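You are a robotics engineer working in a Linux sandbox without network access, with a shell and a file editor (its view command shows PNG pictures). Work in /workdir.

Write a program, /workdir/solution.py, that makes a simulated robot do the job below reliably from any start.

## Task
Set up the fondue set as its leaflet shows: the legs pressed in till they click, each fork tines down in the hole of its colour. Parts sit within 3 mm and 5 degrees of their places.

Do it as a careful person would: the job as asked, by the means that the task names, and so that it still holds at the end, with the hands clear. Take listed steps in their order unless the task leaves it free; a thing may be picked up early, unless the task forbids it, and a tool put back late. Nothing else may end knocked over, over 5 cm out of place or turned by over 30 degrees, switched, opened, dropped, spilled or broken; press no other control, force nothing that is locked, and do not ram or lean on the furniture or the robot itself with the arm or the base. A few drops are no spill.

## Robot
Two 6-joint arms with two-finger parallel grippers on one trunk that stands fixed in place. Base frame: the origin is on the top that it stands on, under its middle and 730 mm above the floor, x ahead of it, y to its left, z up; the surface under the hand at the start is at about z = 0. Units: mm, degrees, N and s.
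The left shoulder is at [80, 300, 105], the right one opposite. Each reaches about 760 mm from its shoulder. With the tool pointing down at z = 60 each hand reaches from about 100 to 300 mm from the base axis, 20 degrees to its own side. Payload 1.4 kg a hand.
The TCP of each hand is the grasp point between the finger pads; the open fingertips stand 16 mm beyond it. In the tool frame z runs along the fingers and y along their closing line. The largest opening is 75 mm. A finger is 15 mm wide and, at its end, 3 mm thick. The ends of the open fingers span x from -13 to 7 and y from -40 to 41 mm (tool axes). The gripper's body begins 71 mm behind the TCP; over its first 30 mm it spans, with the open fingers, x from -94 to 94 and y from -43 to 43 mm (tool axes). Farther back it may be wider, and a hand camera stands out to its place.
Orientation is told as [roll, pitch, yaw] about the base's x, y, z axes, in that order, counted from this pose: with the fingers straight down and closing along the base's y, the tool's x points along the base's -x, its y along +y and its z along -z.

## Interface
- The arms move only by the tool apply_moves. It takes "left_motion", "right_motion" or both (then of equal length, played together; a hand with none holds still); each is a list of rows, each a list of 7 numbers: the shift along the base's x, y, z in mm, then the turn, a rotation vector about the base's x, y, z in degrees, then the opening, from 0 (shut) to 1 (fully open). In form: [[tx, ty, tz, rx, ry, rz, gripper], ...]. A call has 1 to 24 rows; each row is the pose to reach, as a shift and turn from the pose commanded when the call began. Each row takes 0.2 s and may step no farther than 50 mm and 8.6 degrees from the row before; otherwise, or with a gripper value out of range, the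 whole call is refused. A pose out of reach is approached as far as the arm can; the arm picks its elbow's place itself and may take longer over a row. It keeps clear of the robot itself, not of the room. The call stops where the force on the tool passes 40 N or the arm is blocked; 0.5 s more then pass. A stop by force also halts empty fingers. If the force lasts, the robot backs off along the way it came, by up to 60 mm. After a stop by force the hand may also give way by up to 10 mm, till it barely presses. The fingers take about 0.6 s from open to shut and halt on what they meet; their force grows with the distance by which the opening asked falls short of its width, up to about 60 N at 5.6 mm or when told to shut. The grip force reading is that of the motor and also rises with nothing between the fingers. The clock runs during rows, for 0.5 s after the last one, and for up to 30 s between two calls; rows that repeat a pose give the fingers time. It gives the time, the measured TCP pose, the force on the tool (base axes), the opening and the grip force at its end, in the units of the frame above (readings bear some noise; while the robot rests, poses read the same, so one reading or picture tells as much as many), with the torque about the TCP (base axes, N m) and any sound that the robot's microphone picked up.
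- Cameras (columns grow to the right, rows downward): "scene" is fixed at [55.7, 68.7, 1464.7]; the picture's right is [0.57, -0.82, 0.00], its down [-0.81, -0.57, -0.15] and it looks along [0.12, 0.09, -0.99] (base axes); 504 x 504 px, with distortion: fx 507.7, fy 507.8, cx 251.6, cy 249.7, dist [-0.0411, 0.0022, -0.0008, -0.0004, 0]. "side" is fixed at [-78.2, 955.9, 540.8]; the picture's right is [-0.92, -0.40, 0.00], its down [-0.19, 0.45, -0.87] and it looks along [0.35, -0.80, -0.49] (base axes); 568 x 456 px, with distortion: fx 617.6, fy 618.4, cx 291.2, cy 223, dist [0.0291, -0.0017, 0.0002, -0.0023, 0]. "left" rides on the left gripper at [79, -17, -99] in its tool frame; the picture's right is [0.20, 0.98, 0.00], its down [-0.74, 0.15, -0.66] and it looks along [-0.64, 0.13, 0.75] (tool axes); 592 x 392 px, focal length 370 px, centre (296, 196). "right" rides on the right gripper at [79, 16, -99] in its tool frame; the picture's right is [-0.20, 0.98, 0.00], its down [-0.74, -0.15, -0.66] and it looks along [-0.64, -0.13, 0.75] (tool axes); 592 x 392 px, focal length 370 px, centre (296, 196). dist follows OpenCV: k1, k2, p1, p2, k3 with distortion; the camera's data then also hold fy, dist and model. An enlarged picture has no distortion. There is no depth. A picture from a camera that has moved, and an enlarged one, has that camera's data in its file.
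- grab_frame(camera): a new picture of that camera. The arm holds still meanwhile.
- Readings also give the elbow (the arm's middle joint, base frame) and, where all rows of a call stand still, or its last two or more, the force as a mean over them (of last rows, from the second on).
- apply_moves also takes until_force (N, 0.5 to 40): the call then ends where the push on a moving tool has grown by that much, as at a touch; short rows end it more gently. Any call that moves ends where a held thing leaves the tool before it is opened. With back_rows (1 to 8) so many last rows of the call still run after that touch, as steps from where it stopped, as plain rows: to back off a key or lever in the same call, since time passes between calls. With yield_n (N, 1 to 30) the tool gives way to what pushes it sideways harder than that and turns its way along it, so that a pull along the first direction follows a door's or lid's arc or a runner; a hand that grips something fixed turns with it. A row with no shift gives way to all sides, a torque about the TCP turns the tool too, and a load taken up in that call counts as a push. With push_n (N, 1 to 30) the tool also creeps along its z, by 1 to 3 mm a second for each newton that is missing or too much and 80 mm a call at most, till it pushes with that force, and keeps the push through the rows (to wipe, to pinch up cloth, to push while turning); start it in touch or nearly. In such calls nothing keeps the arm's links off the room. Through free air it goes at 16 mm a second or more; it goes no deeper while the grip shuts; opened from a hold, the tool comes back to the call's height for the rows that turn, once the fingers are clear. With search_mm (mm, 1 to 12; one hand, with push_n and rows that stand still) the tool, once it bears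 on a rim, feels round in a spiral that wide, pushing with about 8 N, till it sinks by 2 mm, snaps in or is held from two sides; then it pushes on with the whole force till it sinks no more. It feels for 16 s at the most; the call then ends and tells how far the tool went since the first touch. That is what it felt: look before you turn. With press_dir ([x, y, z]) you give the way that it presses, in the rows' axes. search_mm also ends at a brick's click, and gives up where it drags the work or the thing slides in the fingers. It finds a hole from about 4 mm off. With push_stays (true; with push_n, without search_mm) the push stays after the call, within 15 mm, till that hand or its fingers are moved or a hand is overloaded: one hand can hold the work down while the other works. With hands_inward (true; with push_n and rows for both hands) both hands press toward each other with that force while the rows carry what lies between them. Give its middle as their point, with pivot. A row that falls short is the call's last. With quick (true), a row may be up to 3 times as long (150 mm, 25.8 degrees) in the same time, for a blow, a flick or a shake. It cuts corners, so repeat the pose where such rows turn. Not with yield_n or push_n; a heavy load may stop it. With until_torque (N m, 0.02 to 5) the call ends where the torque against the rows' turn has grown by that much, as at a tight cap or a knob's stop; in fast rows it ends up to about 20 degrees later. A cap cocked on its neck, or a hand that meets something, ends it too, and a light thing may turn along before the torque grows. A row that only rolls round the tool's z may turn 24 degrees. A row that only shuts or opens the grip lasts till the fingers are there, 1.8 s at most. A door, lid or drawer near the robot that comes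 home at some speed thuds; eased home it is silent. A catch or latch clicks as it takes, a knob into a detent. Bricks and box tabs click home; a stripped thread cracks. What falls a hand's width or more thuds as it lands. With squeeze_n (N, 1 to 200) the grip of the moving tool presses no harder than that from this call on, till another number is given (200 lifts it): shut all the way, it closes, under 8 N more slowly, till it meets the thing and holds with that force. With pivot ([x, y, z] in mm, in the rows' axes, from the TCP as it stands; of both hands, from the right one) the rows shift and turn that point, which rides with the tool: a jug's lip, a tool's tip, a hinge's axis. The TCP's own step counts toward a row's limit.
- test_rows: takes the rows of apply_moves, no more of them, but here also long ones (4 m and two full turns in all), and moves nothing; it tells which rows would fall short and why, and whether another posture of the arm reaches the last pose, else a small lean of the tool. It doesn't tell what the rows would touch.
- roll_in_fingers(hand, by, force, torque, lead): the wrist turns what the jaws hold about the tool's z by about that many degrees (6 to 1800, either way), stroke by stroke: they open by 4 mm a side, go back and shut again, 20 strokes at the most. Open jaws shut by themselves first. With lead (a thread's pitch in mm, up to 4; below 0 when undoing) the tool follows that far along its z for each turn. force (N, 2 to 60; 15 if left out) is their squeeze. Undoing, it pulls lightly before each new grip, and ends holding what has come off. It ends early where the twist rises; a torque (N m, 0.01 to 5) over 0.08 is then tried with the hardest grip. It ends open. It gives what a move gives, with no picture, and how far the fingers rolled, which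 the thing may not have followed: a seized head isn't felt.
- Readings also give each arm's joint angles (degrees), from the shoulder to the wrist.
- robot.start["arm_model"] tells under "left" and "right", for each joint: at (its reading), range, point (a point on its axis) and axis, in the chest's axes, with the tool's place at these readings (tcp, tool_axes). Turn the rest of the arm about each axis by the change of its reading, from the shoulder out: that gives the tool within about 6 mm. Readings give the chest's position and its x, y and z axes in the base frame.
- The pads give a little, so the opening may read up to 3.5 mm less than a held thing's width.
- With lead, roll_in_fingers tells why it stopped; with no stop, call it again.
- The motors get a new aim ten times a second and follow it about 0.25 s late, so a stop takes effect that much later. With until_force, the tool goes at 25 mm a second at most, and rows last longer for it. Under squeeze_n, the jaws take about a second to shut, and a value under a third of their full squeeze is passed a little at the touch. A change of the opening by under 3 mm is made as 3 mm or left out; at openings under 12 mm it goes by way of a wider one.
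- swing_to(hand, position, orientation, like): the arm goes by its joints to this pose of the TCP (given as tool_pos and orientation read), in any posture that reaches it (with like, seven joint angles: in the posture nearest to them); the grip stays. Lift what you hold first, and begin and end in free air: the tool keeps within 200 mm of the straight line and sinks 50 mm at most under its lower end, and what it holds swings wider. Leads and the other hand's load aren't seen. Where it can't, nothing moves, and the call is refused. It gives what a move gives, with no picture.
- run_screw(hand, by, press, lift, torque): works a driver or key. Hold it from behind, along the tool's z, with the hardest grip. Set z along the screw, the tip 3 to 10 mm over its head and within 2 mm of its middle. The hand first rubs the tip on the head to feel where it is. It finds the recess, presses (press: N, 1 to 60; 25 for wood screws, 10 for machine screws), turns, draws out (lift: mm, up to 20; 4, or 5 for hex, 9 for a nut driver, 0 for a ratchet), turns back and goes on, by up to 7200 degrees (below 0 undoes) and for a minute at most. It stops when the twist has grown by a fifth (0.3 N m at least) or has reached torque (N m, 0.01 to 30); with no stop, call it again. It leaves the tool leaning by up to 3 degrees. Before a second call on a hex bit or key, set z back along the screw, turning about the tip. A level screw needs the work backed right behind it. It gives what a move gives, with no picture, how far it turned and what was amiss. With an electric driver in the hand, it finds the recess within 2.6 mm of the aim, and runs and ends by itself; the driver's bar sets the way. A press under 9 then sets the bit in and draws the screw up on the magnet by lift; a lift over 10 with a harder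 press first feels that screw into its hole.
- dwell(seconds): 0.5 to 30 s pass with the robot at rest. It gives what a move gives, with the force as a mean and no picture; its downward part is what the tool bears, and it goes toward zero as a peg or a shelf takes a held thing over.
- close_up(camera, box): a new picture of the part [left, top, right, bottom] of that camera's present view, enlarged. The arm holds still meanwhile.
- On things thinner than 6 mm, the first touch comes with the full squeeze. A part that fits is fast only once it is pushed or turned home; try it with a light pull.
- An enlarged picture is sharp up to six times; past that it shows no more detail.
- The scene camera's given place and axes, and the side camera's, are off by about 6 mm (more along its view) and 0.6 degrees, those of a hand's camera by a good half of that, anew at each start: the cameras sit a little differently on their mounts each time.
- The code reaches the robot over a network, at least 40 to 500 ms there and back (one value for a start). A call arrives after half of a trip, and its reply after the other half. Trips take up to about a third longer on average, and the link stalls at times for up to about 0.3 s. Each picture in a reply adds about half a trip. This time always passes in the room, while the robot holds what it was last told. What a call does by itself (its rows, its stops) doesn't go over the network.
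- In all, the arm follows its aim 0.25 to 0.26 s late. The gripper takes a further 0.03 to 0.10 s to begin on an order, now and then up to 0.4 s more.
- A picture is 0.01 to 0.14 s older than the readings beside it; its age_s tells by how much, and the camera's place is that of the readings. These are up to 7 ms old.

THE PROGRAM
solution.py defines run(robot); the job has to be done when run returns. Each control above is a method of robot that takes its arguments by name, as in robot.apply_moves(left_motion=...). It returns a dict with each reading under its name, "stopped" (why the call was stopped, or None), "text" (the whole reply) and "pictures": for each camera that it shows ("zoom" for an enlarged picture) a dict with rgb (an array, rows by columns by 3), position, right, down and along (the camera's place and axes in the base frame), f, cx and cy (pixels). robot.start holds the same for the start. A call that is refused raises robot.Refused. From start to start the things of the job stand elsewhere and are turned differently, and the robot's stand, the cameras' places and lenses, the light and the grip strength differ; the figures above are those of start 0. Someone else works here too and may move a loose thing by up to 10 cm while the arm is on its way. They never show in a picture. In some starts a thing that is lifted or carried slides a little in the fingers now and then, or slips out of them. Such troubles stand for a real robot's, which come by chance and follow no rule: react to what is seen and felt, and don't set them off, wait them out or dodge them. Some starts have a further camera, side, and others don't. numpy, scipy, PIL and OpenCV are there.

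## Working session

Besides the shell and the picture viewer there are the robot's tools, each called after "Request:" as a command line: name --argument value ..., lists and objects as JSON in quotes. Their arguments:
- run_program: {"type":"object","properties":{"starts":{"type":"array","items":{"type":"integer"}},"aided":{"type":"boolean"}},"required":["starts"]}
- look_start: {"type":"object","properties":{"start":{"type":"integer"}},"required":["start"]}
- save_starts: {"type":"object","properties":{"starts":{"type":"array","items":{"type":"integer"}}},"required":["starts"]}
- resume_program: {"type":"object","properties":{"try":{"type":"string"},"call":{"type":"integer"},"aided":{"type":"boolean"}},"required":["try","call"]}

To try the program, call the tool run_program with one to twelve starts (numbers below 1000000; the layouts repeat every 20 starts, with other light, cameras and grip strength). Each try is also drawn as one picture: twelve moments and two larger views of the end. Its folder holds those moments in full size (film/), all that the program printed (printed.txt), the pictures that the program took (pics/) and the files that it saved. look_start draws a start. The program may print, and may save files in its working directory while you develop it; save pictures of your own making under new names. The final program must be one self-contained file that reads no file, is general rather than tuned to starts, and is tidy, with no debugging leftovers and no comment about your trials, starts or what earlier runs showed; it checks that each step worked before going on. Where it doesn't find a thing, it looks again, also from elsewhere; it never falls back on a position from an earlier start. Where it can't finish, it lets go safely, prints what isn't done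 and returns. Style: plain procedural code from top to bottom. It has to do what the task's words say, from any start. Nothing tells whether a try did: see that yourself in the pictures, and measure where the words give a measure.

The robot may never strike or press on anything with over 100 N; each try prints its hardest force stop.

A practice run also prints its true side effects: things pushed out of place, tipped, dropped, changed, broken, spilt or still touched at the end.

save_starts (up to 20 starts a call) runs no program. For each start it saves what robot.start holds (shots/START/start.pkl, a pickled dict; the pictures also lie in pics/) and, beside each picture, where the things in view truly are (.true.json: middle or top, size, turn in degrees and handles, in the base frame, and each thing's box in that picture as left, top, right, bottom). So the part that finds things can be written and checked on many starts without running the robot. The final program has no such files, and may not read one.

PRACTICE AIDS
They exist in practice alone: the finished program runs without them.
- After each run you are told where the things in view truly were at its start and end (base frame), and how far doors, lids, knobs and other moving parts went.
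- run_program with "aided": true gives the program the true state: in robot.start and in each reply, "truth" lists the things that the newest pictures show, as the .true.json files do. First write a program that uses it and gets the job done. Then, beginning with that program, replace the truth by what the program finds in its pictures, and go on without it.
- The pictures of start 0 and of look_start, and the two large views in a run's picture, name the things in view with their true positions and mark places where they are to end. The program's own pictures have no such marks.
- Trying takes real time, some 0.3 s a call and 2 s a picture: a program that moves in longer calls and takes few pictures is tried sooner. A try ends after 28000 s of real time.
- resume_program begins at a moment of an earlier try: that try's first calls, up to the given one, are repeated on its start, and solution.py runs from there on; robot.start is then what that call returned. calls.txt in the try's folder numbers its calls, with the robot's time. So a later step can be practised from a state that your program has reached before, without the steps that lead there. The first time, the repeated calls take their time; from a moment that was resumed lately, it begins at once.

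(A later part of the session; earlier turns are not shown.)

```bash
cd /workdir && cat src/b_vision.py src/c_parts.py
```

```text
# ------------------------------------------------------------------ pictures

def make_view(picture, pose, fingers=()):
    """A picture with its camera's true pose; `fingers` are convex sets of points that hide a part of it."""
    view = {'rgb': cv2.GaussianBlur(picture['rgb'].astype(np.float32), (0, 0), 0.7), 'pose': pose, 'slopes': {},
            'f': np.array([picture['f'], picture.get('fy', picture['f'])]), 'solids': [],
            'centre': np.array([picture['cx'], picture['cy']]), 'dist': picture.get('dist'),
            'clear': np.zeros(picture['rgb'].shape[:2], np.uint8)}
    view['clear'][3:-3, 3:-3] = 1
    for points in fingers:
        local = carry(inverse(pose), points)
        pixels = np.clip(to_pixels(view, local[local[:, 2] > 5]), -20000, 20000)
        cv2.fillConvexPoly(view['clear'], cv2.convexHull(pixels.astype(np.int32)), 0)
    return view


def to_pixels(view, local):
    flat = local[..., :2] / np.maximum(local[..., 2:], 1)
    if view['dist'] is not None:
        k1, k2, p1, p2, k3 = view['dist']
        x, y, r2 = flat[..., 0], flat[..., 1], np.minimum((flat ** 2).sum(-1), 2)
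        flat = flat * (1 + k1 * r2 + k2 * r2 ** 2 + k3 * r2 ** 3)[..., None] + np.stack(
            [2 * p1 * x * y + p2 * (r2 + 2 * x * x), p1 * (r2 + 2 * y * y) + 2 * p2 * x * y], -1)
    return view['centre'] + view['f'] * flat


def project(view, points, pose=np.eye(4)):
    return to_pixels(view, carry(inverse(view['pose']) @ pose, points))


def pick_pixels(image, pixels):
    x = np.clip(np.rint(pixels[..., 0]), 0, image.shape[1] - 1).astype(int)
    y = np.clip(np.rint(pixels[..., 1]), 0, image.shape[0] - 1).astype(int)
    return image[y, x]


def pixels_per_mm(view, place):
    return view['f'][0] / max(length(place - view['pose'][:3, 3]), 1)


# An outline is a table with a row for each edge point: place, tangent, outward direction, and the
# colour by which its inside exceeds its outside (ANY: just some change of colour).
ANY, LIGHT, DARK = np.zeros(3), np.ones(3) / 3 ** 0.5, -np.ones(3) / 3 ** 0.5
BLUE, GREEN, YELLOW, RED = unit(np.array([[-1, -0.2, 0.7], [-1, 0.3, -0.3], [0.4, 0.3, -1], [0.3, -1, -0.7]]))


def round_edge(radius, z, tint, count=40, at=(0, 0), inward=False):
    out = circle(1, 0, count)
    return np.c_[out * radius + [*at, z], np.cross(UP, out), -out if inward else out, np.tile(tint, (count, 1))]


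def straight_edge(a, b, out, tint, count=12):
    a, b = np.array(a, float), np.array(b, float)
    return np.c_[np.linspace(a, b, count), np.tile([*unit(b - a), *out, *tint], (count, 1))]


def rounded_edge(a, b, out, radius, eye, tint, count):
    """One side of the silhouette of a rounded bar from a to b."""
    a, b = np.array(a, float), np.array(b, float)
    normal = unit(np.cross(b - a, eye - (a + b) / 2))
    normal *= np.sign(normal @ out)
    return straight_edge(a + normal * radius, b + normal * radius, normal, tint, count)


def half(edge, eye, near):
    """The part of a round edge that faces the eye, or that faces away."""
    facing = (edge[:, 6:9] * unit((eye - edge[:, :3]) * [1, 1, 0])).sum(1)
    return edge[facing > 0.1] if near else edge[facing < -0.1]


def can_edge(radius, low, high, eye, tint, counts=(40, 4), ends=(-1, 1)):
    """The silhouette of a cylinder round the z axis: its two sides and the arcs of its ends."""
    if length(eye[:2]) < radius * 1.5:
        return round_edge(radius, high if eye[2] > high else low, tint, counts[0])
    spread = np.degrees(np.arccos(radius / length(eye[:2])))
    rows = [straight_edge(out * radius + UP * (low + 2.5), out * radius + UP * (high - 2.5), out, tint, counts[1])
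            for out in about('z', heading(eye) + np.array([spread, -spread]))[:, :3, 0]]
    for end in ends:
        z = high if end > 0 else low
        rows.append(half(round_edge(radius, z, tint, counts[0]), eye, (eye[2] - z) * end < 0))
        rows[-1][:, 8] = end
    return np.vstack(rows)


def in_sight(solids, eyes, points, slack=-0.8):
    """Whether nothing solid lies between the points and the eyes."""
    rays = eyes - points
    steps = np.minimum(np.cumsum(np.linspace(1.5, 6, 70)), length(rays)[..., None] - 25)
    return gaps_to(solids, points[..., None, :] + unit(rays)[..., None, :] * steps[..., None], 10.0).min(-1) > slack


def visible_edges(view, thing, pose):
    eye = view['pose'][:3, 3]
    edges = thing['shape'](carry(inverse(pose), [eye])[0])
    return edges[in_sight(view['solids'] + put_at(pose, thing['solids']), eye, carry(pose, edges[:, :3]))]


def drawn(view, edges, poses):
    """An outline's pixels, tangents and outward normals in a view."""
    pixels = project(view, edges[:, :3], poses)
    along, out = (project(view, edges[:, :3] + 0.1 * edges[:, k:k + 3], poses) - pixels for k in (3, 6))
    along = unit(along)
    normals = along[..., ::-1] * [1, -1]
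    return pixels, along, normals * np.where((normals * out).sum(-1) < 0, -1, 1)[..., None]


def edge_slopes(view, blur):
    """The picture's edges; those that an earlier picture from the same place also shows count little."""
    if blur not in view['slopes']:
        soft = cv2.GaussianBlur(np.log(view['rgb'] + 25), (0, 0), blur)
        slopes = -np.stack(np.gradient(soft, axis=(1, 0)), -1) * (blur + 0.7)
        size = partial(np.linalg.norm, axis=(2, 3), keepdims=True)
        slopes /= size(slopes) + 0.035
        if 'earlier' in view:
            slopes *= np.clip(size(slopes - edge_slopes(view['earlier'], blur)) / (size(slopes) + 0.1) * 1.5, 0.4, 1)
        view['slopes'][blur] = slopes
    return view['slopes'][blur]


def best_match(view, edges, poses, step):
    """How well an outline matches the picture's edges (0 to 1) at each of some poses about `step` mm apart."""
    blur = max(round(1.2 * step * pixels_per_mm(view, poses[:, :3, 3].mean(0))) / 2, 0.5)
    plain, scores = length(edges[:, 9:]) == 0, []
    for part in np.array_split(poses, len(poses) // 1000 + 1):
        pixels, along, normals = drawn(view, edges, part)
        slopes = pick_pixels(edge_slopes(view, blur), pixels)
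        across, lengthwise = (slopes[..., 0] * v[..., :1] + slopes[..., 1] * v[..., 1:] for v in (normals, along))
        fits = np.where(plain, length(across), (across * edges[:, 9:]).sum(-1) * 1.2) - length(lengthwise)
        seen = pick_pixels(view['clear'], pixels)
        scores.append(((np.maximum(fits, -0.2) * seen).sum(1), seen.sum(1)))
    sums, counts = np.concatenate(scores, 1)
    return sums / np.maximum(counts, max(0.8 * np.percentile(counts, 75), 20))


def search_pose(views, thing, guess, spread, axes):
    """The best matching pose within `spread` (mm and degrees in `axes`) of a guess, found from coarse to fine."""
    random, spread, rest = np.random.default_rng(0), np.array(spread, float), inverse(axes) @ guess
    step = max(spread[:3].max() / 5, 1.2)
    sixes = random.uniform(-1, 1, (2500, 6)) * spread
    sixes[0], pose = 0, guess
    for share in (0.3, 0.18, 0.1, 0.05, 0):
        poses = axes @ nudge(sixes) @ rest
        scores = np.mean([best_match(view, visible_edges(view, thing, pose), poses, step) for view in views], 0)
        best, pose = sixes[np.argsort(-scores)[:25]], poses[scores.argmax()]
        sixes = np.clip(np.tile(best, (24, 1)) + random.normal(0, share, (600, 6)) * spread, -spread, spread)
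        sixes[:25], step = best, max(step * 0.65, 0.7)
    return pose, scores.max()


def nearest_edges(view, edges, pixels, normals, reach):
    """For each outline point the offset to the best edge along its normal, and whether there is one."""
    steps = np.arange(-reach - 1.5, reach + 1.51, 0.5)
    spots = pixels[:, None] + normals[:, None] * steps[:, None]
    colours = np.stack([map_coordinates(view['rgb'][..., c], [spots[..., 1], spots[..., 0]], order=1, mode='nearest')
                        for c in range(3)], -1)
    change, tints = colours[:, :-2] - colours[:, 2:], edges[:, None, 9:]
    strength = np.where(length(tints) == 0, length(change), (change * tints).sum(-1))
    before, here, after, steps = strength[:, :-2], strength[:, 1:-1], strength[:, 2:], steps[2:-2]
    peaks = (here >= before) & (here > after) & (here > 4)
    best = np.argmax(peaks * np.sqrt(np.abs(here)) * np.exp(-(steps / reach) ** 2), 1)
    before, here, after, found = (v[np.arange(len(edges)), best] for v in (before, here, after, peaks))
    return steps[best] + 0.25 * np.clip((before - after) / (before - 2 * here + after - 1e-9), -1, 1), found


def fit_outline(views, thing, guess, spread, reach=3.0, axes=None, start=None):
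    """Fit a thing's outline to the edges in some views.

    `spread` is how far the pose may be from `guess` (mm and degrees in `axes`, else in its own), `reach`
    how far off the outline may be at `start` (mm). Returns the pose, the share of visible points that
    lie on an edge, and how well the pictures fix each of the six numbers, as an information matrix."""
    spread, axes = np.maximum(np.array(spread, float), 1e-3), guess if axes is None else axes
    rest = inverse(axes) @ guess
    six = np.zeros(6) if start is None else six_of(inverse(axes) @ start @ inverse(rest))
    trials = np.vstack([np.zeros(6), np.eye(6) * 0.02])
    outlines = [visible_edges(view, thing, axes @ nudge(six) @ rest) for view in views]
    for share in (1, 0.7, 0.5, 0.35, 0.25, 0.18, 0.1):
        rows, gaps, scales, visible, pose = [], [], [], 0, axes @ nudge(six) @ rest
        for view, edges in zip(views, outlines):
            pixels, _, normals = drawn(view, edges, pose)
            seen = pick_pixels(view['clear'], pixels) > 0
            edges, pixels, normals, visible = edges[seen], pixels[seen], normals[seen], visible + seen.sum()
            scale = pixels_per_mm(view, pose[:3, 3])
            span = round(max(reach * share * scale, 1.5) * 2) / 2
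            offsets, found = nearest_edges(view, edges, pixels, normals, span)
            moved = project(view, edges[found, :3], axes @ nudge(six + trials) @ rest)
            rows.append(((moved[1:] - moved[0]) * normals[found]).sum(-1).T / 0.02)
            gaps.append(offsets[found])
            scales.append(np.full(found.sum(), max(span / 4, 0.12 * scale)))
        scales = np.concatenate(scales)
        rows, gaps, step = np.vstack(rows) / scales[:, None], np.concatenate(gaps) / scales, np.zeros(6)
        for width in (3, 2, 1.5, 1, 1, 1):
            weights = 0.3 / (1 + ((gaps - rows @ step) / width) ** 2) ** 2
            information = rows.T @ (rows * weights[:, None])
            step = np.linalg.solve(information + np.diag(spread ** -2), rows.T @ (weights * gaps) - six / spread ** 2)
        six = six + step
    quality = (np.abs(gaps - rows @ step) < 1.7).sum() / max(visible, 25)
    pose = axes @ nudge(six) @ rest
    mark('fit', [(v.get('id'), drawn(v, e, pose)[0], pick_pixels(v['clear'], drawn(v, e, pose)[0]), drawn(v, e, guess)[0], getattr(thing['shape'], '__name__', 'fork_shape'), quality, v['pose'], pose) for v, e in zip(views, outlines)])  # dbg
    return pose, quality, information


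def outline_length(view, thing, pose):
    """A measure of how many pixels of a thing's outline lie on edges."""
    edges = visible_edges(view, thing, pose)
    pixels, _, normals = drawn(view, edges, pose)
    offsets, found = nearest_edges(view, edges, pixels, normals, 2)
    stretch = length(project(view, edges[:, :3] + edges[:, 3:6], pose) - pixels)
    return (stretch * found * pick_pixels(view['clear'], pixels) / (1 + offsets ** 2)).sum() + 1


def take_picture(robot, camera, box=None):
    if box is None:
        return robot.grab_frame(camera=camera)['pictures'][camera]
    return robot.close_up(camera=camera, box=[int(v) for v in box])['pictures']['zoom']


def zoom_box(robot, camera, pose, points):
    """The part of a camera's picture that holds these points, or None if that is nearly all of it."""
    picture = robot.start['pictures'][camera]
    size = np.array(picture['rgb'].shape[1::-1])
    pixels = np.clip(project(make_view(picture, pose), points), 0, size)
    share = max((np.ptp(pixels, axis=0) / size).max(), 1 / 6)
    if share > 0.85:
        return None
    corner = np.clip((pixels.min(0) + pixels.max(0) - share * size) / 2, 0, size * (1 - share))
    return [*corner, *(corner + share * size)]


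def hand_view(arm, points=None):
    """A picture from the hand's camera, enlarged round `points` if they are given."""
    robot, hand = arm['robot'], arm['hand']
    box = None if points is None else zoom_box(robot, hand, tool_now(arm) @ hand_camera(arm), points)
    picture = take_picture(robot, hand, box)
    arm['reading'] = read_camera(picture) @ inverse(arm['camera'])
    tool = tool_now(arm)
    view = make_view(picture, tool @ hand_camera(arm), [carry(tool, part) for part in hand_hulls(width_now(arm))])
    view['id'] = DEV['n']  # dbg
    return dict(view, hand=hand, tool=tool, angles=angles_now(arm))


# ------------------------------------------------------------------ the set's parts
# Each part's frame has its origin in the middle of its foot and z up, as it stands in the finished set.
# The base's frame has its origin on the table, under the middle of the burner's seat.

BOARD_TOP = 10.0
SOCKETS = circle(58, 41.3, 3)
HOLES = {'red': 54, 'yellow': 18, 'green': -18, 'blue': -54}
HOLE_ROW, BLOCK_TOP, HOLE_DEPTH, HOLE_PLAY = -117.0, 80.0, 48.0, 2.4
TINTS = {'red': RED, 'yellow': YELLOW, 'green': GREEN, 'blue': BLUE}
FINGERTIP = np.array([1.5, 0, 16])


def solid(low, high, radius=0.0, half=(0, 0), at=(0, 0), hollow=-1e4, lean=0):
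    """An upright cylinder, tube or box."""
    return frame([*at, 0], [0, lean, 0]), np.array(half, float), radius, hollow, low, high


def base_shape(eye):
    return np.vstack([round_edge(31.67, 34.4, LIGHT, 50)] + [round_edge(12.63, 41.3, LIGHT, 24, s[:2]) for s in SOCKETS]
                     + [round_edge(12.33, BLOCK_TOP, TINTS[c], 24, (x, HOLE_ROW)) for c, x in HOLES.items()])


def cup_shape(eye):
    rim = [half(round_edge(26, 27.5, LIGHT), eye, True), round_edge(23.5, 27.8, LIGHT, inward=True)]
    return np.vstack([can_edge(26, 1.2, 27.5, eye, ANY, (40, 6))] + (rim if angle(eye - UP * 28, UP) < 75 else []))


def tin_shape(eye):
    top = [round_edge(18.4, 30, BLUE)]
    return np.vstack([can_edge(21.2, 1.4, 29.6, eye, ANY, (40, 6))] + (top if angle(eye - UP * 30, UP) < 75 else []))


def lid_shape(eye):
    dots = [round_edge(3.4, 16.8, LIGHT, 8, spot[:2]) for spot in circle(20, 0, 8)]
    return np.vstack([can_edge(29.6, 0.8, 15.6, eye, ANY), round_edge(8.05, 28.3, LIGHT, 16), *dots])


def leg_shape(eye):
    return np.vstack([can_edge(7.95, 0, 81, eye, DARK, (20, 20)), can_edge(3.3, 82, 92.7, eye, DARK, (12, 3), [1])])


def ring_shape(eye):
    return np.vstack([round_edge(54.1, 12, ANY, 60), round_edge(43.85, 12, ANY, 60), half(round_edge(54.1, 0, ANY, 40), eye, True)])


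def pot_shape(eye):
    rim = round_edge(59.8, 62.3, RED, 80)
    handles = [rounded_edge([x * 10.7, y * 62, 51.4], [x * 10.7, y * 72.5, 51.4], [x, 0, 0], 5.75, eye, RED, 7)
               for x in (-1, 1) for y in (-1, 1)]
    handles += [rounded_edge([-10, y * 72.75, 51.4], [10, y * 72.75, 51.4], [0, y, 0], 5.75, eye, RED, 7) for y in (-1, 1)]
    return np.vstack([round_edge(55.1, 62.5, RED, 80, inward=True), half(rim[np.abs(rim[:, 0]) > 20], eye, False), *handles])


def fork_shape(eye, tint):
    """The sides of the shaft, and the sides and ends of the handle, whose edges are rounded by 3 mm."""
    corners, sight = grid([-2, 2], [-3.2, 3.2], [0]), unit(eye * [1, 1, 0])
    across, rows = np.cross(UP, sight), []
    for out in (across, -across):
        side = corners[np.argmax(corners @ out)] + out * 3
        rows += [straight_edge(side + UP * 118, side + UP * 173, out, tint, 16),
                 straight_edge(out * 2 + UP * 26, out * 2 + UP * 105, out, ANY, 12)]
    for z, out in ((114.7, -UP), (175, UP)):
        ray = unit(eye - UP * z)
        end = UP * z - sight * (corners @ sight).max() * np.sign(ray @ out) + unit(out - ray * (ray @ out)) * 3
        rows.append(straight_edge(end - across * 2.5, end + across * 2.5, out, tint, 5))
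    return np.vstack(rows)


def grasps(tip, pitches, yaws=(0,), cost=0.0):
    """Tool poses in a part's frame with the fingertips at `tip`, turned about its axis, each with a cost."""
    return [(about('z', yaw) @ frame(tip) @ tilt(0, pitch) @ frame(-FINGERTIP), cost + abs(pitch - pitches[0]) / 100)
            for yaw in yaws for pitch in pitches]


def side_grasps(height, beyond, pitches):
    """Grasps for a part that has fallen over, with the fingertips `beyond` its axis."""
    return [grasp for pitch in pitches for sign in (1, -1) for grasp in grasps([sign * beyond, 0, height], [sign * pitch], cost=1.5)]


ROUND, TWO_WAYS = about('z', np.arange(0, 360, 10)), about('z', [0, 180])
LEANS = (5, 10, 15, 20, 25, 30, 0, -5, -10, -15, -20)
# width: across the grip; opening: to get round it; rise: straight up from where it lies; entry: straight down into its place;
# middle: the height on its axis about which it is looked for; rests: the ways it can lie, as lean and the middle's height;
# stand: how far its stand raises it; let_go: how far over its place it is let go; match: the least that shows it is there;
# within: how many mm and degrees it may be seen from its place.
KINDS = {
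    'cup': dict(shape=cup_shape, solids=[solid(0, 28, 26, hollow=23.5), solid(0, 3.5, 25)], spins=ROUND,
                grasps=grasps([0, 0, 11], LEANS) + side_grasps(14, 6, (40, 50, 130, 140)),
                width=52, opening=70, rise=45, entry=8, middle=18, rests=[(0, 18), (90, 26), (180, 10)], match=0.45),
    'tin': dict(shape=tin_shape, solids=[solid(0, 30, 21.2)], spins=ROUND,
                grasps=grasps([0, 0, 22], LEANS) + grasps([0, 0, 26.5], (0, 5), cost=1) + side_grasps(15, 6, (40, 50, 130, 140)),
                width=43, opening=60, rise=45, entry=20, middle=20, rests=[(0, 20), (90, 21.5), (180, 10)], let_go=3.5,
                match=0.5),
    'lid': dict(shape=lid_shape, solids=[solid(0, 16, 29.6), solid(15, 29, 8)], spins=ROUND, grasps=grasps([0, 0, 19], LEANS),
                width=16, opening=34, rise=45, entry=14, middle=15, rests=[(0, 15)], yaws=(0, 15, 30), match=0.52),
    'leg': dict(shape=leg_shape, solids=[solid(0, 81.5, 8), solid(81, 94, 3.3)], spins=ROUND,
                grasps=grasps([0, 0, 58], LEANS) + side_grasps(60, 4, (50, 60, 70, 90)),
                width=16, opening=34, rise=55, entry=14, middle=50, rests=[(0, 50), (90, 8)], stand=2, match=0.5),
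    'ring': dict(shape=ring_shape, solids=[solid(0, 12, 54, hollow=43)], spins=ROUND,
                 grasps=sum((grasps([0, y, 2 + pitch / 12], [pitch], cost=pitch / 150)
                             for y in (-48, 48) for pitch in range(10, 55, 5)), []),
                 width=12, opening=30, rise=45, entry=14, middle=12, rests=[(0, 12)], match=0.42),
    'pot': dict(shape=pot_shape, spins=TWO_WAYS,
                solids=[solid(8, 62, 59, hollow=54.5), solid(0, 10, 40), solid(7, 14, 55),
                        *(solid(47, 55, half=(15, 10), at=(0, y)) for y in (-68, 68))],
                grasps=sum((grasps([0, y, 38], (15, 20, 25, 30, 35, 10, 5, 0), (-90, -70, -55, -45, -35, 35, 45, 55, 70, 90))
                            for y in (-56, 56)), []),
                width=6, opening=26, rise=50, entry=12, middle=60, rests=[(0, 60)], yaws=range(0, 180, 10), match=0.42,
                within=(2.7, 3.5)),
    **{f'{colour} fork': dict(
        shape=partial(fork_shape, tint=tint), solids=[solid(0, 112, 1.9), solid(112, 178, 3, half=(1.8, 3))], spins=TWO_WAYS,
        grasps=(grasps([7, 0, 140], (65, 70, 60, 55, 50, 75, 90)) + grasps([-7, 0, 144], (-90, -100, -110, -80), cost=0.2)
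                + grasps([1, 0, 140], (65, 70, 60, 55, 75), cost=0.1) + grasps([-2, 0, 144], (-90, -100, -110), cost=0.2)),
        width=13, opening=28, rise=45, entry=49, middle=140, rests=[(90, 5)], stand=12, match=0.33,
        within=(4.5, 1.5), hue=unit(tint - tint.mean()))
       for colour, tint in TINTS.items()}}

# The leaflet's steps in order: the part's kind and its place in the base's frame.
STEPS = {'cup': ('cup', [0, 0, 27.3]), 'tin': ('tin', [0, 0, 31.7]), 'lid': ('lid', [0, 0, 48.7]),
         **{f'leg {k + 1}': ('leg', [*SOCKETS[k, :2], 28]) for k in range(3)},
         'ring': ('ring', [0, 0, 110]), 'pot': ('pot', [0, 0, 115]),
         **{f'{colour} fork': (f'{colour} fork', [x, HOLE_ROW, BLOCK_TOP - HOLE_DEPTH]) for colour, x in HOLES.items()}}
PARTS = {name: dict(KINDS[kind], kind=kind.split()[-1], goal=frame(place)) for name, (kind, place) in STEPS.items()}

BASE = dict(shape=base_shape, middle=0, yaws=range(-60, 61, 5),
            solids=[solid(0, 27, half=(80, 115), at=(4, -25)), solid(0, 34.4, 31.7),
                    solid(0, BLOCK_TOP, half=(72, 16), at=(0, HOLE_ROW)), *(solid(0, 41.3, 12.7, at=s[:2]) for s in SOCKETS)])
TABLE = solid(-50, 0, half=(2000, 2000))
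BOARD_MIDDLE, BOARD_HALF = np.array([-60, -25]), np.array([163, 330])
# Round the base: its work board, the leaflet that leans behind it, room for other things beside and behind them,
# and the unknown beyond the table.
SURROUNDINGS = [solid(-50, BOARD_TOP, half=BOARD_HALF, at=BOARD_MIDDLE),
                solid(-20, 345, half=(40, 235), at=(165, -35), lean=36), solid(0, 190, half=(150, 900), at=(320, 0)),
                solid(0, 115, half=(250, 200), at=(0, 565)), solid(0, 115, half=(250, 200), at=(0, -600)),
                solid(0, 2000, half=(500, 500), at=(440, -1240)), solid(0, 2000, half=(500, 2000), at=(830, 0))]
```

```bash
cd /workdir && cat src/d_plan.py src/e_look.py
```

```text
# ------------------------------------------------------------------ keeping clear

# A finger's cross-sections: tool z, least and greatest tool x, thickness.
FINGER = np.array([[-70, -94, 8, 27], [-55, -94, 8, 27], [-30, -35, 8, 17], [0, -13, 7, 6.5], [16, -4, 7, 3]])


def hand_hulls(width):
    """The fingers and the gripper's plate as convex sets of points in the tool's frame, a little enlarged."""
    finger = np.vstack([grid([low - 1, high + 1], [width / 2 - 0.7, width / 2 + thick + 1], [z + 0.7])
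                        for z, low, high, thick in FINGER[1:]])
    return [finger, finger * [1, -1, 1], grid([-94, 22], [-70, 70], [-70, -80])]


def hand_balls(arm, opening):
    """The hand as balls in the tool's frame: x, y, z, radius."""
    balls = []
    for z in (16, 8, 0, -10, -20, -30, -42, -55, -70):
        low, high, thick = (np.interp(z, FINGER[:, 0], FINGER[:, k]) for k in (1, 2, 3))
        sides = np.outer([-1, 1], [opening / 2, opening / 2 + thick]).ravel()
        balls.append(grid(np.linspace(low, high, int((high - low) / 18) + 2), sides, [z], [0]))
    lens = arm['camera'][:3, 3]
    return np.vstack([*balls, grid([-84, -50, -20, 10], [-33, 0, 33], [-80], [11]), grid([-44], [0], [-105, -135], [35]),
                      np.linspace([*lens + [7, 0, -8], 18], [0, 0, -135, 10], 5)])


def put_at(pose, solids):
    return [(pose @ own, *rest) for own, *rest in solids]


def surface_points(solids):
    points = []
    for pose, size, radius, _, low, high in solids:
        outline = grid(*np.outer(size + radius, [-1, 1]), [0]) if size.any() else circle(radius, 0, int(radius / 5) + 3)
        points += [carry(pose, outline + UP * z) for z in np.linspace(low, high, int((high - low) / 30) + 2)]
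    return np.vstack(points)


def gaps_to(solids, points, far=110.0):
    """The distance of each point from the nearest solid, up to `far`."""
    flat = points.reshape(-1, 3).astype(np.float32)
    least = np.full(len(flat), far, np.float32)
    for pose, size, radius, hollow, low, high in solids:
        x, y, z = np.float32(pose[:3, :3].T) @ (flat - np.float32(pose[:3, 3])).T
        x, y, up = np.abs(x) - size[0], np.abs(y) - size[1], np.maximum(z - high, low - z)
        near = np.flatnonzero((np.maximum(x, y) < least + radius) & (up < least))
        x, y, up = x[near], y[near], up[near]
        out = np.hypot(np.maximum(x, 0), np.maximum(y, 0)) + np.minimum(np.maximum(x, y), 0)
        side = np.maximum(out - radius, hollow - out)
        least[near] = np.minimum(least[near], np.where(np.minimum(side, up) > 0, np.hypot(side, up), np.maximum(side, up)))
    return least.reshape(points.shape[:-1])


def rod(a, b, radius):
    return swung(frame(a), 2, b - a), np.zeros(2), radius, -1e4, -radius / 2, length(b - a) + radius / 2


def arm_solids(arm):
    """The whole arm where it stands now."""
    tool, joints = tool_now(arm), carry(mount(arm, arm['fit']), link_points(arm, angles_now(arm)))
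    hand = [solid(-170, -70, 40, at=(-44, 0)), solid(-90, -30, half=(57, width_now(arm) / 2 + 28), at=(-37, 0)),
            solid(-30, 16, half=(22, width_now(arm) / 2 + 15), at=(-13, 0)),
            solid(-140, -88, half=(55, 18), at=(50, arm['camera'][1, 3]))]
    return [rod(a, b, 42) for a, b in zip(joints, joints[1:])] + put_at(tool, hand)


def grown(solids, margin):
    return [(pose, size, radius + margin, hollow, low - margin, high + margin) for pose, size, radius, hollow, low, high in solids]


def load_solids(arm, without=None):
    return [] if arm['holds'] in (None, without) else put_at(tool_now(arm) @ arm['held'], PARTS[arm['holds']]['solids'])


def set_solids(job, without=None):
    """The base and the parts, as far as it is known where they are."""
    solids = put_at(job['base'], BASE['solids']) + job['stands']
    for name, pose in job['things'].items():
        solids += [] if name == without else put_at(pose, PARTS[name]['solids'])
    return solids


def obstacles(job, arm, without=None):
    """Everything that this arm has to keep clear of."""
    solids = [TABLE, solid(0, 75, 48), solid(0, 900, 28)]
    for other in job['arms']:
        solids += put_at(mount(other, other['fit']) @ frame(other['foot']), [solid(0, 135, 42), solid(0, 6, half=(36, 100))])
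        solids += [] if other is arm else grown(arm_solids(other), 22) + load_solids(other, without)
    return solids + put_at(job['board'], SURROUNDINGS) + set_solids(job, without)


def arm_gaps(arm, q, solids, balls):
    """For motor angles q: the gaps between the solids or the upper arm and each of the hand's balls, then the links'."""
    joints = carry(mount(arm, arm['fit']), link_points(arm, q))
    hand = carry(true_tool(arm, q), balls[:, :3])
    links = np.einsum('pj,njk->npk', [[0, 1, 0, 0], [0, .7, .3, 0], [0, .35, .65, 0], [0, 0, 1, 0], [0, 0, 0, 1]], joints)
    upper, rest = joints[:, 1:2] - joints[:, :1], hand - joints[:, :1]
    share = np.clip((rest * upper).sum(-1) / (upper ** 2).sum(-1), 0, 1)
    own = length(rest - share[..., None] * upper) - 38
    return np.c_[np.minimum(gaps_to(solids, hand), own) - balls[:, 3], gaps_to(solids, links) - 42]


def merit(arm, tools, solids, opening, rise):
    """How well the hand can stand at each pose and up to `rise` above it: about 1 is good, under 0 impossible."""
    shape, tools = tools.shape[:-2], tools.reshape(-1, 4, 4)
    q = np.stack([motor_angles(arm, raised(tools, height)) for height in (0, rise / 3, rise)])
    value = np.minimum((joint_room(arm, q).min(0) - 1) / 5, 1)
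    balls, able = hand_balls(arm, opening), np.flatnonzero(value > 0)
    wanted = np.r_[np.minimum(1.5 + length(balls[:, :3] - FINGERTIP - balls[:, :3] * [0, 1, 0]) / 10, 10), [15] * 5]
    for level in q:
        if len(able):
            room = (arm_gaps(arm, level[able], solids, balls) / wanted).min(1)
            value[able] = np.minimum(value[able], (room - 0.25) / 0.75)
            able = able[value[able] > 0]
    awkward = (np.abs(q[0, :, 5]) / 400 + np.abs(q[0, :, 4] - 90) / 400)
    return np.where(value > 0, value * (1 - awkward), -1).reshape(shape)


def route(job, arm, goal):
    """Motor angles, closely spaced, along the clearest of some ways from the present command to `goal`."""
    start, solids = backward(arm, arm['command']), obstacles(job, arm)
    balls = hand_balls(arm, max(arm['opening'], width_now(arm) * bool(arm['holds'])))
    balls = balls[(balls[:, 3] > 0) | (np.arange(len(balls)) % 3 == 0) | (balls[:, 2] > 10)]
    if arm['holds']:
        load = carry(arm['held'], surface_points(PARTS[arm['holds']]['solids']))
        balls = np.vstack([balls, np.c_[load, np.zeros(len(load))]])
    ends = arm_gaps(arm, np.array([start, goal]), solids, balls).min(1)
    best = None
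    for up, inward, early in [(0, 0, 0.3), *grid([40, 80, 130, 200], [0, 70, -50], [0.15, 0])]:
        tools = forward(arm, np.array([start + (goal - start) * early, goal - (goal - start) * early]))
        shifts = UP * up - inward * unit((tools[:, :3, 3] - arm['foot']) * [1, 1, 0])
        corners = backward(arm, frame(shifts) @ tools)
        if corners[:, 2].min() < arm['limits'][2, 0]:
            continue
        corners = np.vstack([start, np.clip(corners, arm['limits'][:, 0] + 1, arm['limits'][:, 1] - 1), goal])
        dense = np.vstack([np.linspace(a, b, count, endpoint=False)
                           for a, b, count in zip(corners, corners[1:], (9, 24, 9))] + [goal])
        way = np.r_[0, np.cumsum(length(np.diff(forward(arm, dense)[:, :3, 3], axis=0)))]
        gaps = arm_gaps(arm, dense, solids, balls).min(1)
        wanted = np.minimum(np.minimum(ends[0] + way / 3, ends[1] + (way[-1] - way) / 3), 28)
        short = max((wanted - gaps).max(), 0)
        cost = way[-1] + 25 * short + 1e4 * (gaps < np.minimum(wanted - 2, 6)).any()
        if best is None or cost < best[0]:
            best = cost, dense
        if short < 3 and cost == best[0]:
            break
    note('route', best and best[0], 'ends', ends, 'tried', up, inward, early)  # dbg
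    if best is None or best[0] > 1e4:
        raise Failed('there is no free way for the arm')
    return best[1]


def travel(job, arm, tool, speed=35.0):
    goal = motor_angles(arm, tool)
    if joint_room(arm, goal) < 0:
        raise Failed('a pose is out of reach')
    play(arm, paced(arm, route(job, arm, goal), speed))
    rebase(arm)


def folded(arm, swing):
    """Motor angles of the arm drawn in, and swung by so many degrees to its own side."""
    return np.array([swing * np.sign(arm['foot'][1]) * arm['sign'], -15, 97, 84, 90, 0])


def park(job, arm, swing):
    if np.abs(angles_now(arm) - folded(arm, swing)).max() > 3:
        play(arm, paced(arm, route(job, arm, folded(arm, swing)), 45))


def grasp_merits(job, name, pose, placing):
    """Tool poses and their merits, by spin and grasp, for taking the part at `pose` or for leaving it there."""
    arm, part = job['arms'][0], PARTS[name]
    tools = pose @ part['spins'][:, None] @ np.array([tool for tool, _ in part['grasps']])
    solids = obstacles(job, arm, name)
    if placing:
        return tools, merit(arm, tools, solids, part['width'] + 8, part['entry'] + 20)
    return tools, merit(arm, tools, solids + put_at(pose, part['solids']), part['opening'], part['rise'])


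# ------------------------------------------------------------------ looking with the hands

def viewpoints(job, arm, target, distances, room):
    """Reachable tool poses, `room` clear of everything, that point the camera at `target`; with motor angles and eyes."""
    yaw, pitch, roll, distance = grid(range(-165, 181, 15), (-10, 0, 8, 16, 26, 38, 52, 66), (-25, 0, 25), distances).T
    turns = about('z', heading(target - arm['foot'])) @ about('y', -pitch) @ about('x', roll) @ tilt(yaw)
    cameras = turns @ hand_camera(arm)
    eyes = target - cameras[:, :3, :3] @ unit(np.array([0, -0.22, 1])) * distance[:, None]
    tools = frame(eyes - cameras[:, :3, 3]) @ turns
    q = motor_angles(arm, tools)
    able = np.flatnonzero((joint_room(arm, q) > 4) & (eyes[:, 2] > target[2] + 0.3 * distance))
    gaps = arm_gaps(arm, q[able], obstacles(job, arm), hand_balls(arm, arm['opening'])).min(1)
    able = able[gaps > np.clip(np.sort(gaps)[-20:].min(initial=room), room / 2, room)]
    if not len(able):
        raise Failed('there is no place to look from')
    return tools[able], q[able], eyes[able]


def two_viewpoints(job, arm, target, distances, name, *wanted):
    """Two tool poses, on well different sides of a part, from which the camera sees most of each `wanted` set of points."""
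    tools, q, eyes = viewpoints(job, arm, target, distances, 24)
    own = make_view(arm['robot'].start['pictures'][arm['hand']], hand_camera(arm), hand_hulls(arm['opening']))
    solids = behind(job, {'hand': arm['hand']}, name)['solids']
    shares = [(in_sight(solids, eyes[:, None], points) * pick_pixels(own['clear'], project(own, points, inverse(tools)))).mean(1)
              for points in wanted]
    seen = np.mean(shares, 0) - 3 * np.maximum(0.4 - np.min(shares, 0), 0)
    rays, way = eyes - target, np.abs(q - angles_now(arm)).max(1)
    cost = length(rays) / 100 + np.abs(angle(rays, UP) - 40) / 25 + np.abs(q[:, 4] - 90) / 60 + np.abs(q[:, 5]) / 150 - 8 * seen
    sides = unit(rays[:, :2])
    pairs = (cost + way / 150)[:, None] + cost + 8 * (sides @ sides.T) ** 2 + np.abs(q[:, None] - q).max(-1) / 150
    note('viewpoints', arm['hand'], len(q), pairs.min(), seen[list(np.unravel_index(pairs.argmin(), pairs.shape))])  # dbg
    return tools[list(np.unravel_index(pairs.argmin(), pairs.shape))]


def outline_points(thing, pose, count):
    """Some points spread over a thing's outline."""
    edges = thing['shape'](np.array([-200.0, 0, 400]))
    return carry(pose, edges[np.linspace(0, len(edges) - 1, count).astype(int), :3])


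def behind(job, view, without=None):
    """The view with what may hide the part `without`, or else the base."""
    solids = set_solids(job, without)[0 if without else len(BASE['solids']):]
    for arm in job['arms']:
        solids += load_solids(arm, without)
        solids += [] if arm['hand'] == view['hand'] else arm_solids(arm)
    return dict(view, solids=solids)


def base_in(job, view, doubt):
    """The base's pose as it appears in a view whose direction may be off by `doubt` degrees."""
    view, step = behind(job, view), 0.6 if doubt > 3 else 0.3
    turns = np.arange(-doubt, doubt + 0.01, step)
    turns = frame(turn=grid(turns, turns, np.arange(-(doubt // 2), doubt // 2 + 1) * 1.5))
    poses = view['pose'] @ turns @ inverse(view['pose']) @ job['base']
    pose = poses[best_match(view, visible_edges(view, BASE, job['base'])[::2], poses, step * 4).argmax()]
    for reach in (min(doubt, 5), 1.5):
        pose, quality, information = fit_outline([view], BASE, pose, [doubt] * 3 + [doubt / 2.5] * 3, reach)
    return pose, quality, information


def calibrate(job, arm, count):
    """Look at the base from several sides and fit the arm's model to what the camera sees."""
    floor = np.diag([0.4, 0.4, 0.3, 0.1, 0.1, 0.1]) ** 2
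    target, sights, tried = carry(job['base'], [[0, -40, 45]])[0], [], []

    def misses(fit, usual=1e6):
        """What the model leaves unexplained; a sight that misses by far more than `usual` counts less."""
        rows = np.array([weight @ six_of(inverse(job['base']) @ true_tool(arm, q, fit) @ hand_camera(arm, fit) @ seen)
                         for q, seen, weight in sights])
        return np.r_[(rows * (1 + (length(rows)[:, None] / usual) ** 2) ** -0.42).ravel(), fit / FIT_SPREAD]

    while len(sights) < count and len(tried) < count + 4:
        tools, q, eyes = viewpoints(job, arm, target, (200, 250, 310), 55 if len(sights) < 2 else 28)
        value = -np.abs(angle(eyes - target, UP) - 25) * 1.2 - np.abs(length(eyes - target) - 230) / 4
        value -= 3 * np.maximum(np.abs(q[:, 4] - 90) - 45, 0)
        if tried:
            value += length((q[:, None] - tried) * [2, 1, 1, 1, 1.2, 0.5]).min(1) - np.abs(q - tried[-1]).max(1) / 8
        else:
            value -= np.abs(q[:, 5]) + np.abs(q[:, 4] - 90)
        travel(job, arm, tools[value.argmax()])
        view = hand_view(arm)
        tried.append(view['angles'])
        pose, quality, information = base_in(job, view, 12 if len(sights) < 2 else 8 if len(sights) < 4 else 3)
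        note('calibrate', arm['hand'], view['angles'].round(), quality, six_of(inverse(job['base']) @ pose))  # dbg
        if quality > 0.7:
            weight = np.linalg.cholesky(np.linalg.inv(np.linalg.inv(information + np.eye(6) * 0.01) + floor)).T
            sights.append((view['angles'], inverse(view['pose']) @ pose, weight))
            arm['fit'] = least_squares(misses, arm['fit']).x
    if len(sights) > 4:
        arm['fit'] = least_squares(partial(misses, usual=5), arm['fit']).x
    if len(sights) < count / 2:
        raise Failed(f"the {arm['hand']} hand's camera can't make out the base")
    note('fit', arm['fit'], length(misses(arm['fit'])[:-18].reshape(-1, 6)))  # dbg
    mark('arm', {k: v for k, v in arm.items() if k not in ('robot', 'reply')})  # dbg


def anchored(job, view, doubt):
    """The view with its camera's pose corrected by the base, or None if it doesn't show the base where that is held to be."""
    if doubt > 1:
        pose, quality, _ = base_in(job, view, doubt)
    else:
        pose, quality, _ = fit_outline([behind(job, view)], BASE, job['base'], [1.2, 1.2, 0.7, 0.2, 0.2, 0.2], 3)
    note('base', quality, six_of(inverse(job['base']) @ pose))  # dbg
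    return dict(view, pose=job['base'] @ inverse(pose) @ view['pose']) if quality > 0.6 else None


def middle_of(name, pose):
    return carry(pose, [[0, 0, PARTS[name]['middle']]])[0]


def goal_of(job, name):
    return job['base'] @ PARTS[name]['goal']


def part_in(job, views, name, guess, spread, axes=None, share=1.0):
    """A part's pose in some views, or None if they don't show it within `spread` of `guess`."""
    views, part = [behind(job, view, name) for view in views], PARTS[name]
    axes = frame(middle_of(name, guess)) if axes is None else axes
    pose, match = search_pose(views, part, guess, spread, axes)
    pose, quality, _ = fit_outline(views, part, guess, np.array(spread) / 2, 1.5, axes, pose)
    note('part', name, len(views), match, quality, six_of(inverse(axes) @ pose @ inverse(guess) @ axes), pose[:3, 3])  # dbg
    return pose if match > part['match'] * share else None


def evidence(job, views, name, pose):
    """How strongly the views speak for a pose: its match, weighed by how much of the outline they show."""
    outlines = [visible_edges(behind(job, view, name), PARTS[name], pose) for view in views]
    total = sum(best_match(view, edges, pose[None], 0.7)[0] * len(edges) for view, edges in zip(views, outlines))
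    return total / (sum(map(len, outlines)) + 1) ** 0.5


def near_goal(job, name, pose):
    return length((pose - goal_of(job, name))[:3, 3]) < 20


def could_lie(job, name, pose):
    """Whether a loose part could lie like this: on something, and not sunk into anything."""
    under = [TABLE, *put_at(job['board'], SURROUNDINGS[:1]), *set_solids(dict(job, stands=[]), name)]
    gaps = gaps_to(under, carry(pose, surface_points(PARTS[name]['solids'])))
    return -8 < gaps.min() < 9 + PARTS[name].get('stand', 0) and gaps_to(under[2:], middle_of(name, pose)[None])[0] > 4


def views_of_loose(job, name, pose):
    """Two views of a part that lies about, from the working hand."""
    arm, views = job['arms'][0], []
    distances = (230, 270, 320) if PARTS[name]['kind'] in ('pot', 'ring', 'fork') else (170, 210, 270)
    park(job, job['arms'][1], 0)
    for tool in two_viewpoints(job, arm, middle_of(name, pose), distances, name, outline_points(PARTS[name], pose, 15)):
        travel(job, arm, tool)
        views.append(hand_view(arm))
    return views


def views_in_set(job, arm, name, pose):
    """Two views of a part at or over its place, corrected by the base where they show it."""
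    target, marks, shown, views = pose[:3, 3] + UP * 15, outline_points(BASE, job['base'], 13), None, []
    if PARTS[name]['kind'] == 'fork':
        marks = carry(job['base'], grid(np.linspace(-68, 68, 6), [HOLE_ROW - 13, HOLE_ROW + 13], [BLOCK_TOP]))
        target[2], shown = BLOCK_TOP + 35, [*marks, *(circle(20, BLOCK_TOP + 135, 4) + target * [1, 1, 0])]
    for tool in two_viewpoints(job, arm, target, (180, 220, 270, 330, 400), name, outline_points(PARTS[name], pose, 13), marks):
        travel(job, arm, tool)
        views.append(hand_view(arm, shown))
    park(job, job['arms'][1], 0)
    return [view for view in (anchored(job, view, 2) for view in views) if view] or [dict(view, adrift=True) for view in views]


def inspect(job, name):
    """Look at a part from two sides and note its pose, or forget it if it isn't there. Returns whether it is."""
    (arm, helper), kind, guess = job['arms'], PARTS[name]['kind'], job['things'][name]
    if not near_goal(job, name, guess):
        views = views_of_loose(job, name, guess)
    elif kind == 'fork':
        views = views_in_set(job, helper, name, guess)
    else:
        park(job, helper, 0)
        views = views_in_set(job, arm, name, guess)
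    lean = 18 if kind in ('cup', 'tin', 'lid') else 6
    turn = {'lid': 23, 'pot': 8}.get(kind, 8 * (abs(guess[2, 2]) < 0.7))
    flipped = guess @ frame(UP * PARTS[name]['solids'][-1 if kind == 'leg' else 0][-1]) @ about('x', 180)
    starts = [guess, flipped] if kind in ('cup', 'tin', 'leg') and guess[2, 2] < 0.7 else [guess]
    del job['things'][name]
    for spread, share in (([12, 12, 10, lean, lean, turn], 1), ([22, 22, 18, 22, 22, turn * 2], 1.1)):
        poses = [part_in(job, views, name, start, spread, share=share) for start in starts]
        poses = [pose for pose in poses if pose is not None and (near_goal(job, name, pose) or could_lie(job, name, pose))]
        if poses:
            job['things'][name] = max(poses, key=partial(evidence, job, views, name))
            break
    pose = job['things'].get(name)  # dbg
    mark('inspect', (name, [(v['id'], v['pose'], v['tool']) for v in views], guess, pose))  # dbg
    return name in job['things']


def check_grip(job, arm, fresh=False):
    """Look where a freshly taken part sits in the fingers, or whether it has slid since. Returns the view."""
    name, view = arm['holds'], hand_view(arm)
    part, tool, views = PARTS[name], view['tool'], [behind(job, view, name)]
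    guess = tool @ arm['held']
    near, _, _ = fit_outline(views, part, guess, [2.5, 0.4, 2.5, 0.7, 1, 0.7], 2.5, tool)
    start, match = search_pose(views, part, guess, [9, 0.7, 12, 2, 14, 2], tool)
    far, _, _ = fit_outline(views, part, guess, [5, 0.5, 6, 1.2, 7, 1.2], 1.5, tool, start)
    gain = outline_length(views[0], part, far) / outline_length(views[0], part, near)
    moved = length((near - guess)[:3, 3])
    note('held', name, 'near', six_of(inverse(tool) @ near @ inverse(arm['held'])), 'gain', gain, match, six_of(inverse(tool) @ far @ inverse(arm['held'])))  # dbg
    if gain > 1.12 and length((far - near)[:3, 3]) > 1.5:
        arm.update(held=inverse(tool) @ far, seen=inverse(tool) @ far, slid=True)
    elif fresh or moved > 2 and outline_length(views[0], part, near) > 1.12 * outline_length(views[0], part, guess):
        arm.update(held=inverse(tool) @ near, seen=inverse(tool) @ near, slid=not fresh)
    return view


def watch_grip(job):
    """Look with the other hand, from two sides, how the held part stands to the base. Returns whether that worked."""
    arm, helper = job['arms']
    name, believed = arm['holds'], tool_now(arm) @ arm['held']
    try:
        views = views_in_set(job, helper, name, believed)
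    except Failed:
        park(job, helper, 0)
        return False
    spread = [8, 3, 2 if PARTS[name]['kind'] == 'leg' else 8, 2, 9, 2]
    pose = None if 'adrift' in views[0] else part_in(job, views, name, believed, spread, tool_now(arm), 0.75)
    if pose is not None:
        arm['held'] = inverse(tool_now(arm)) @ pose
    return pose is not None
```

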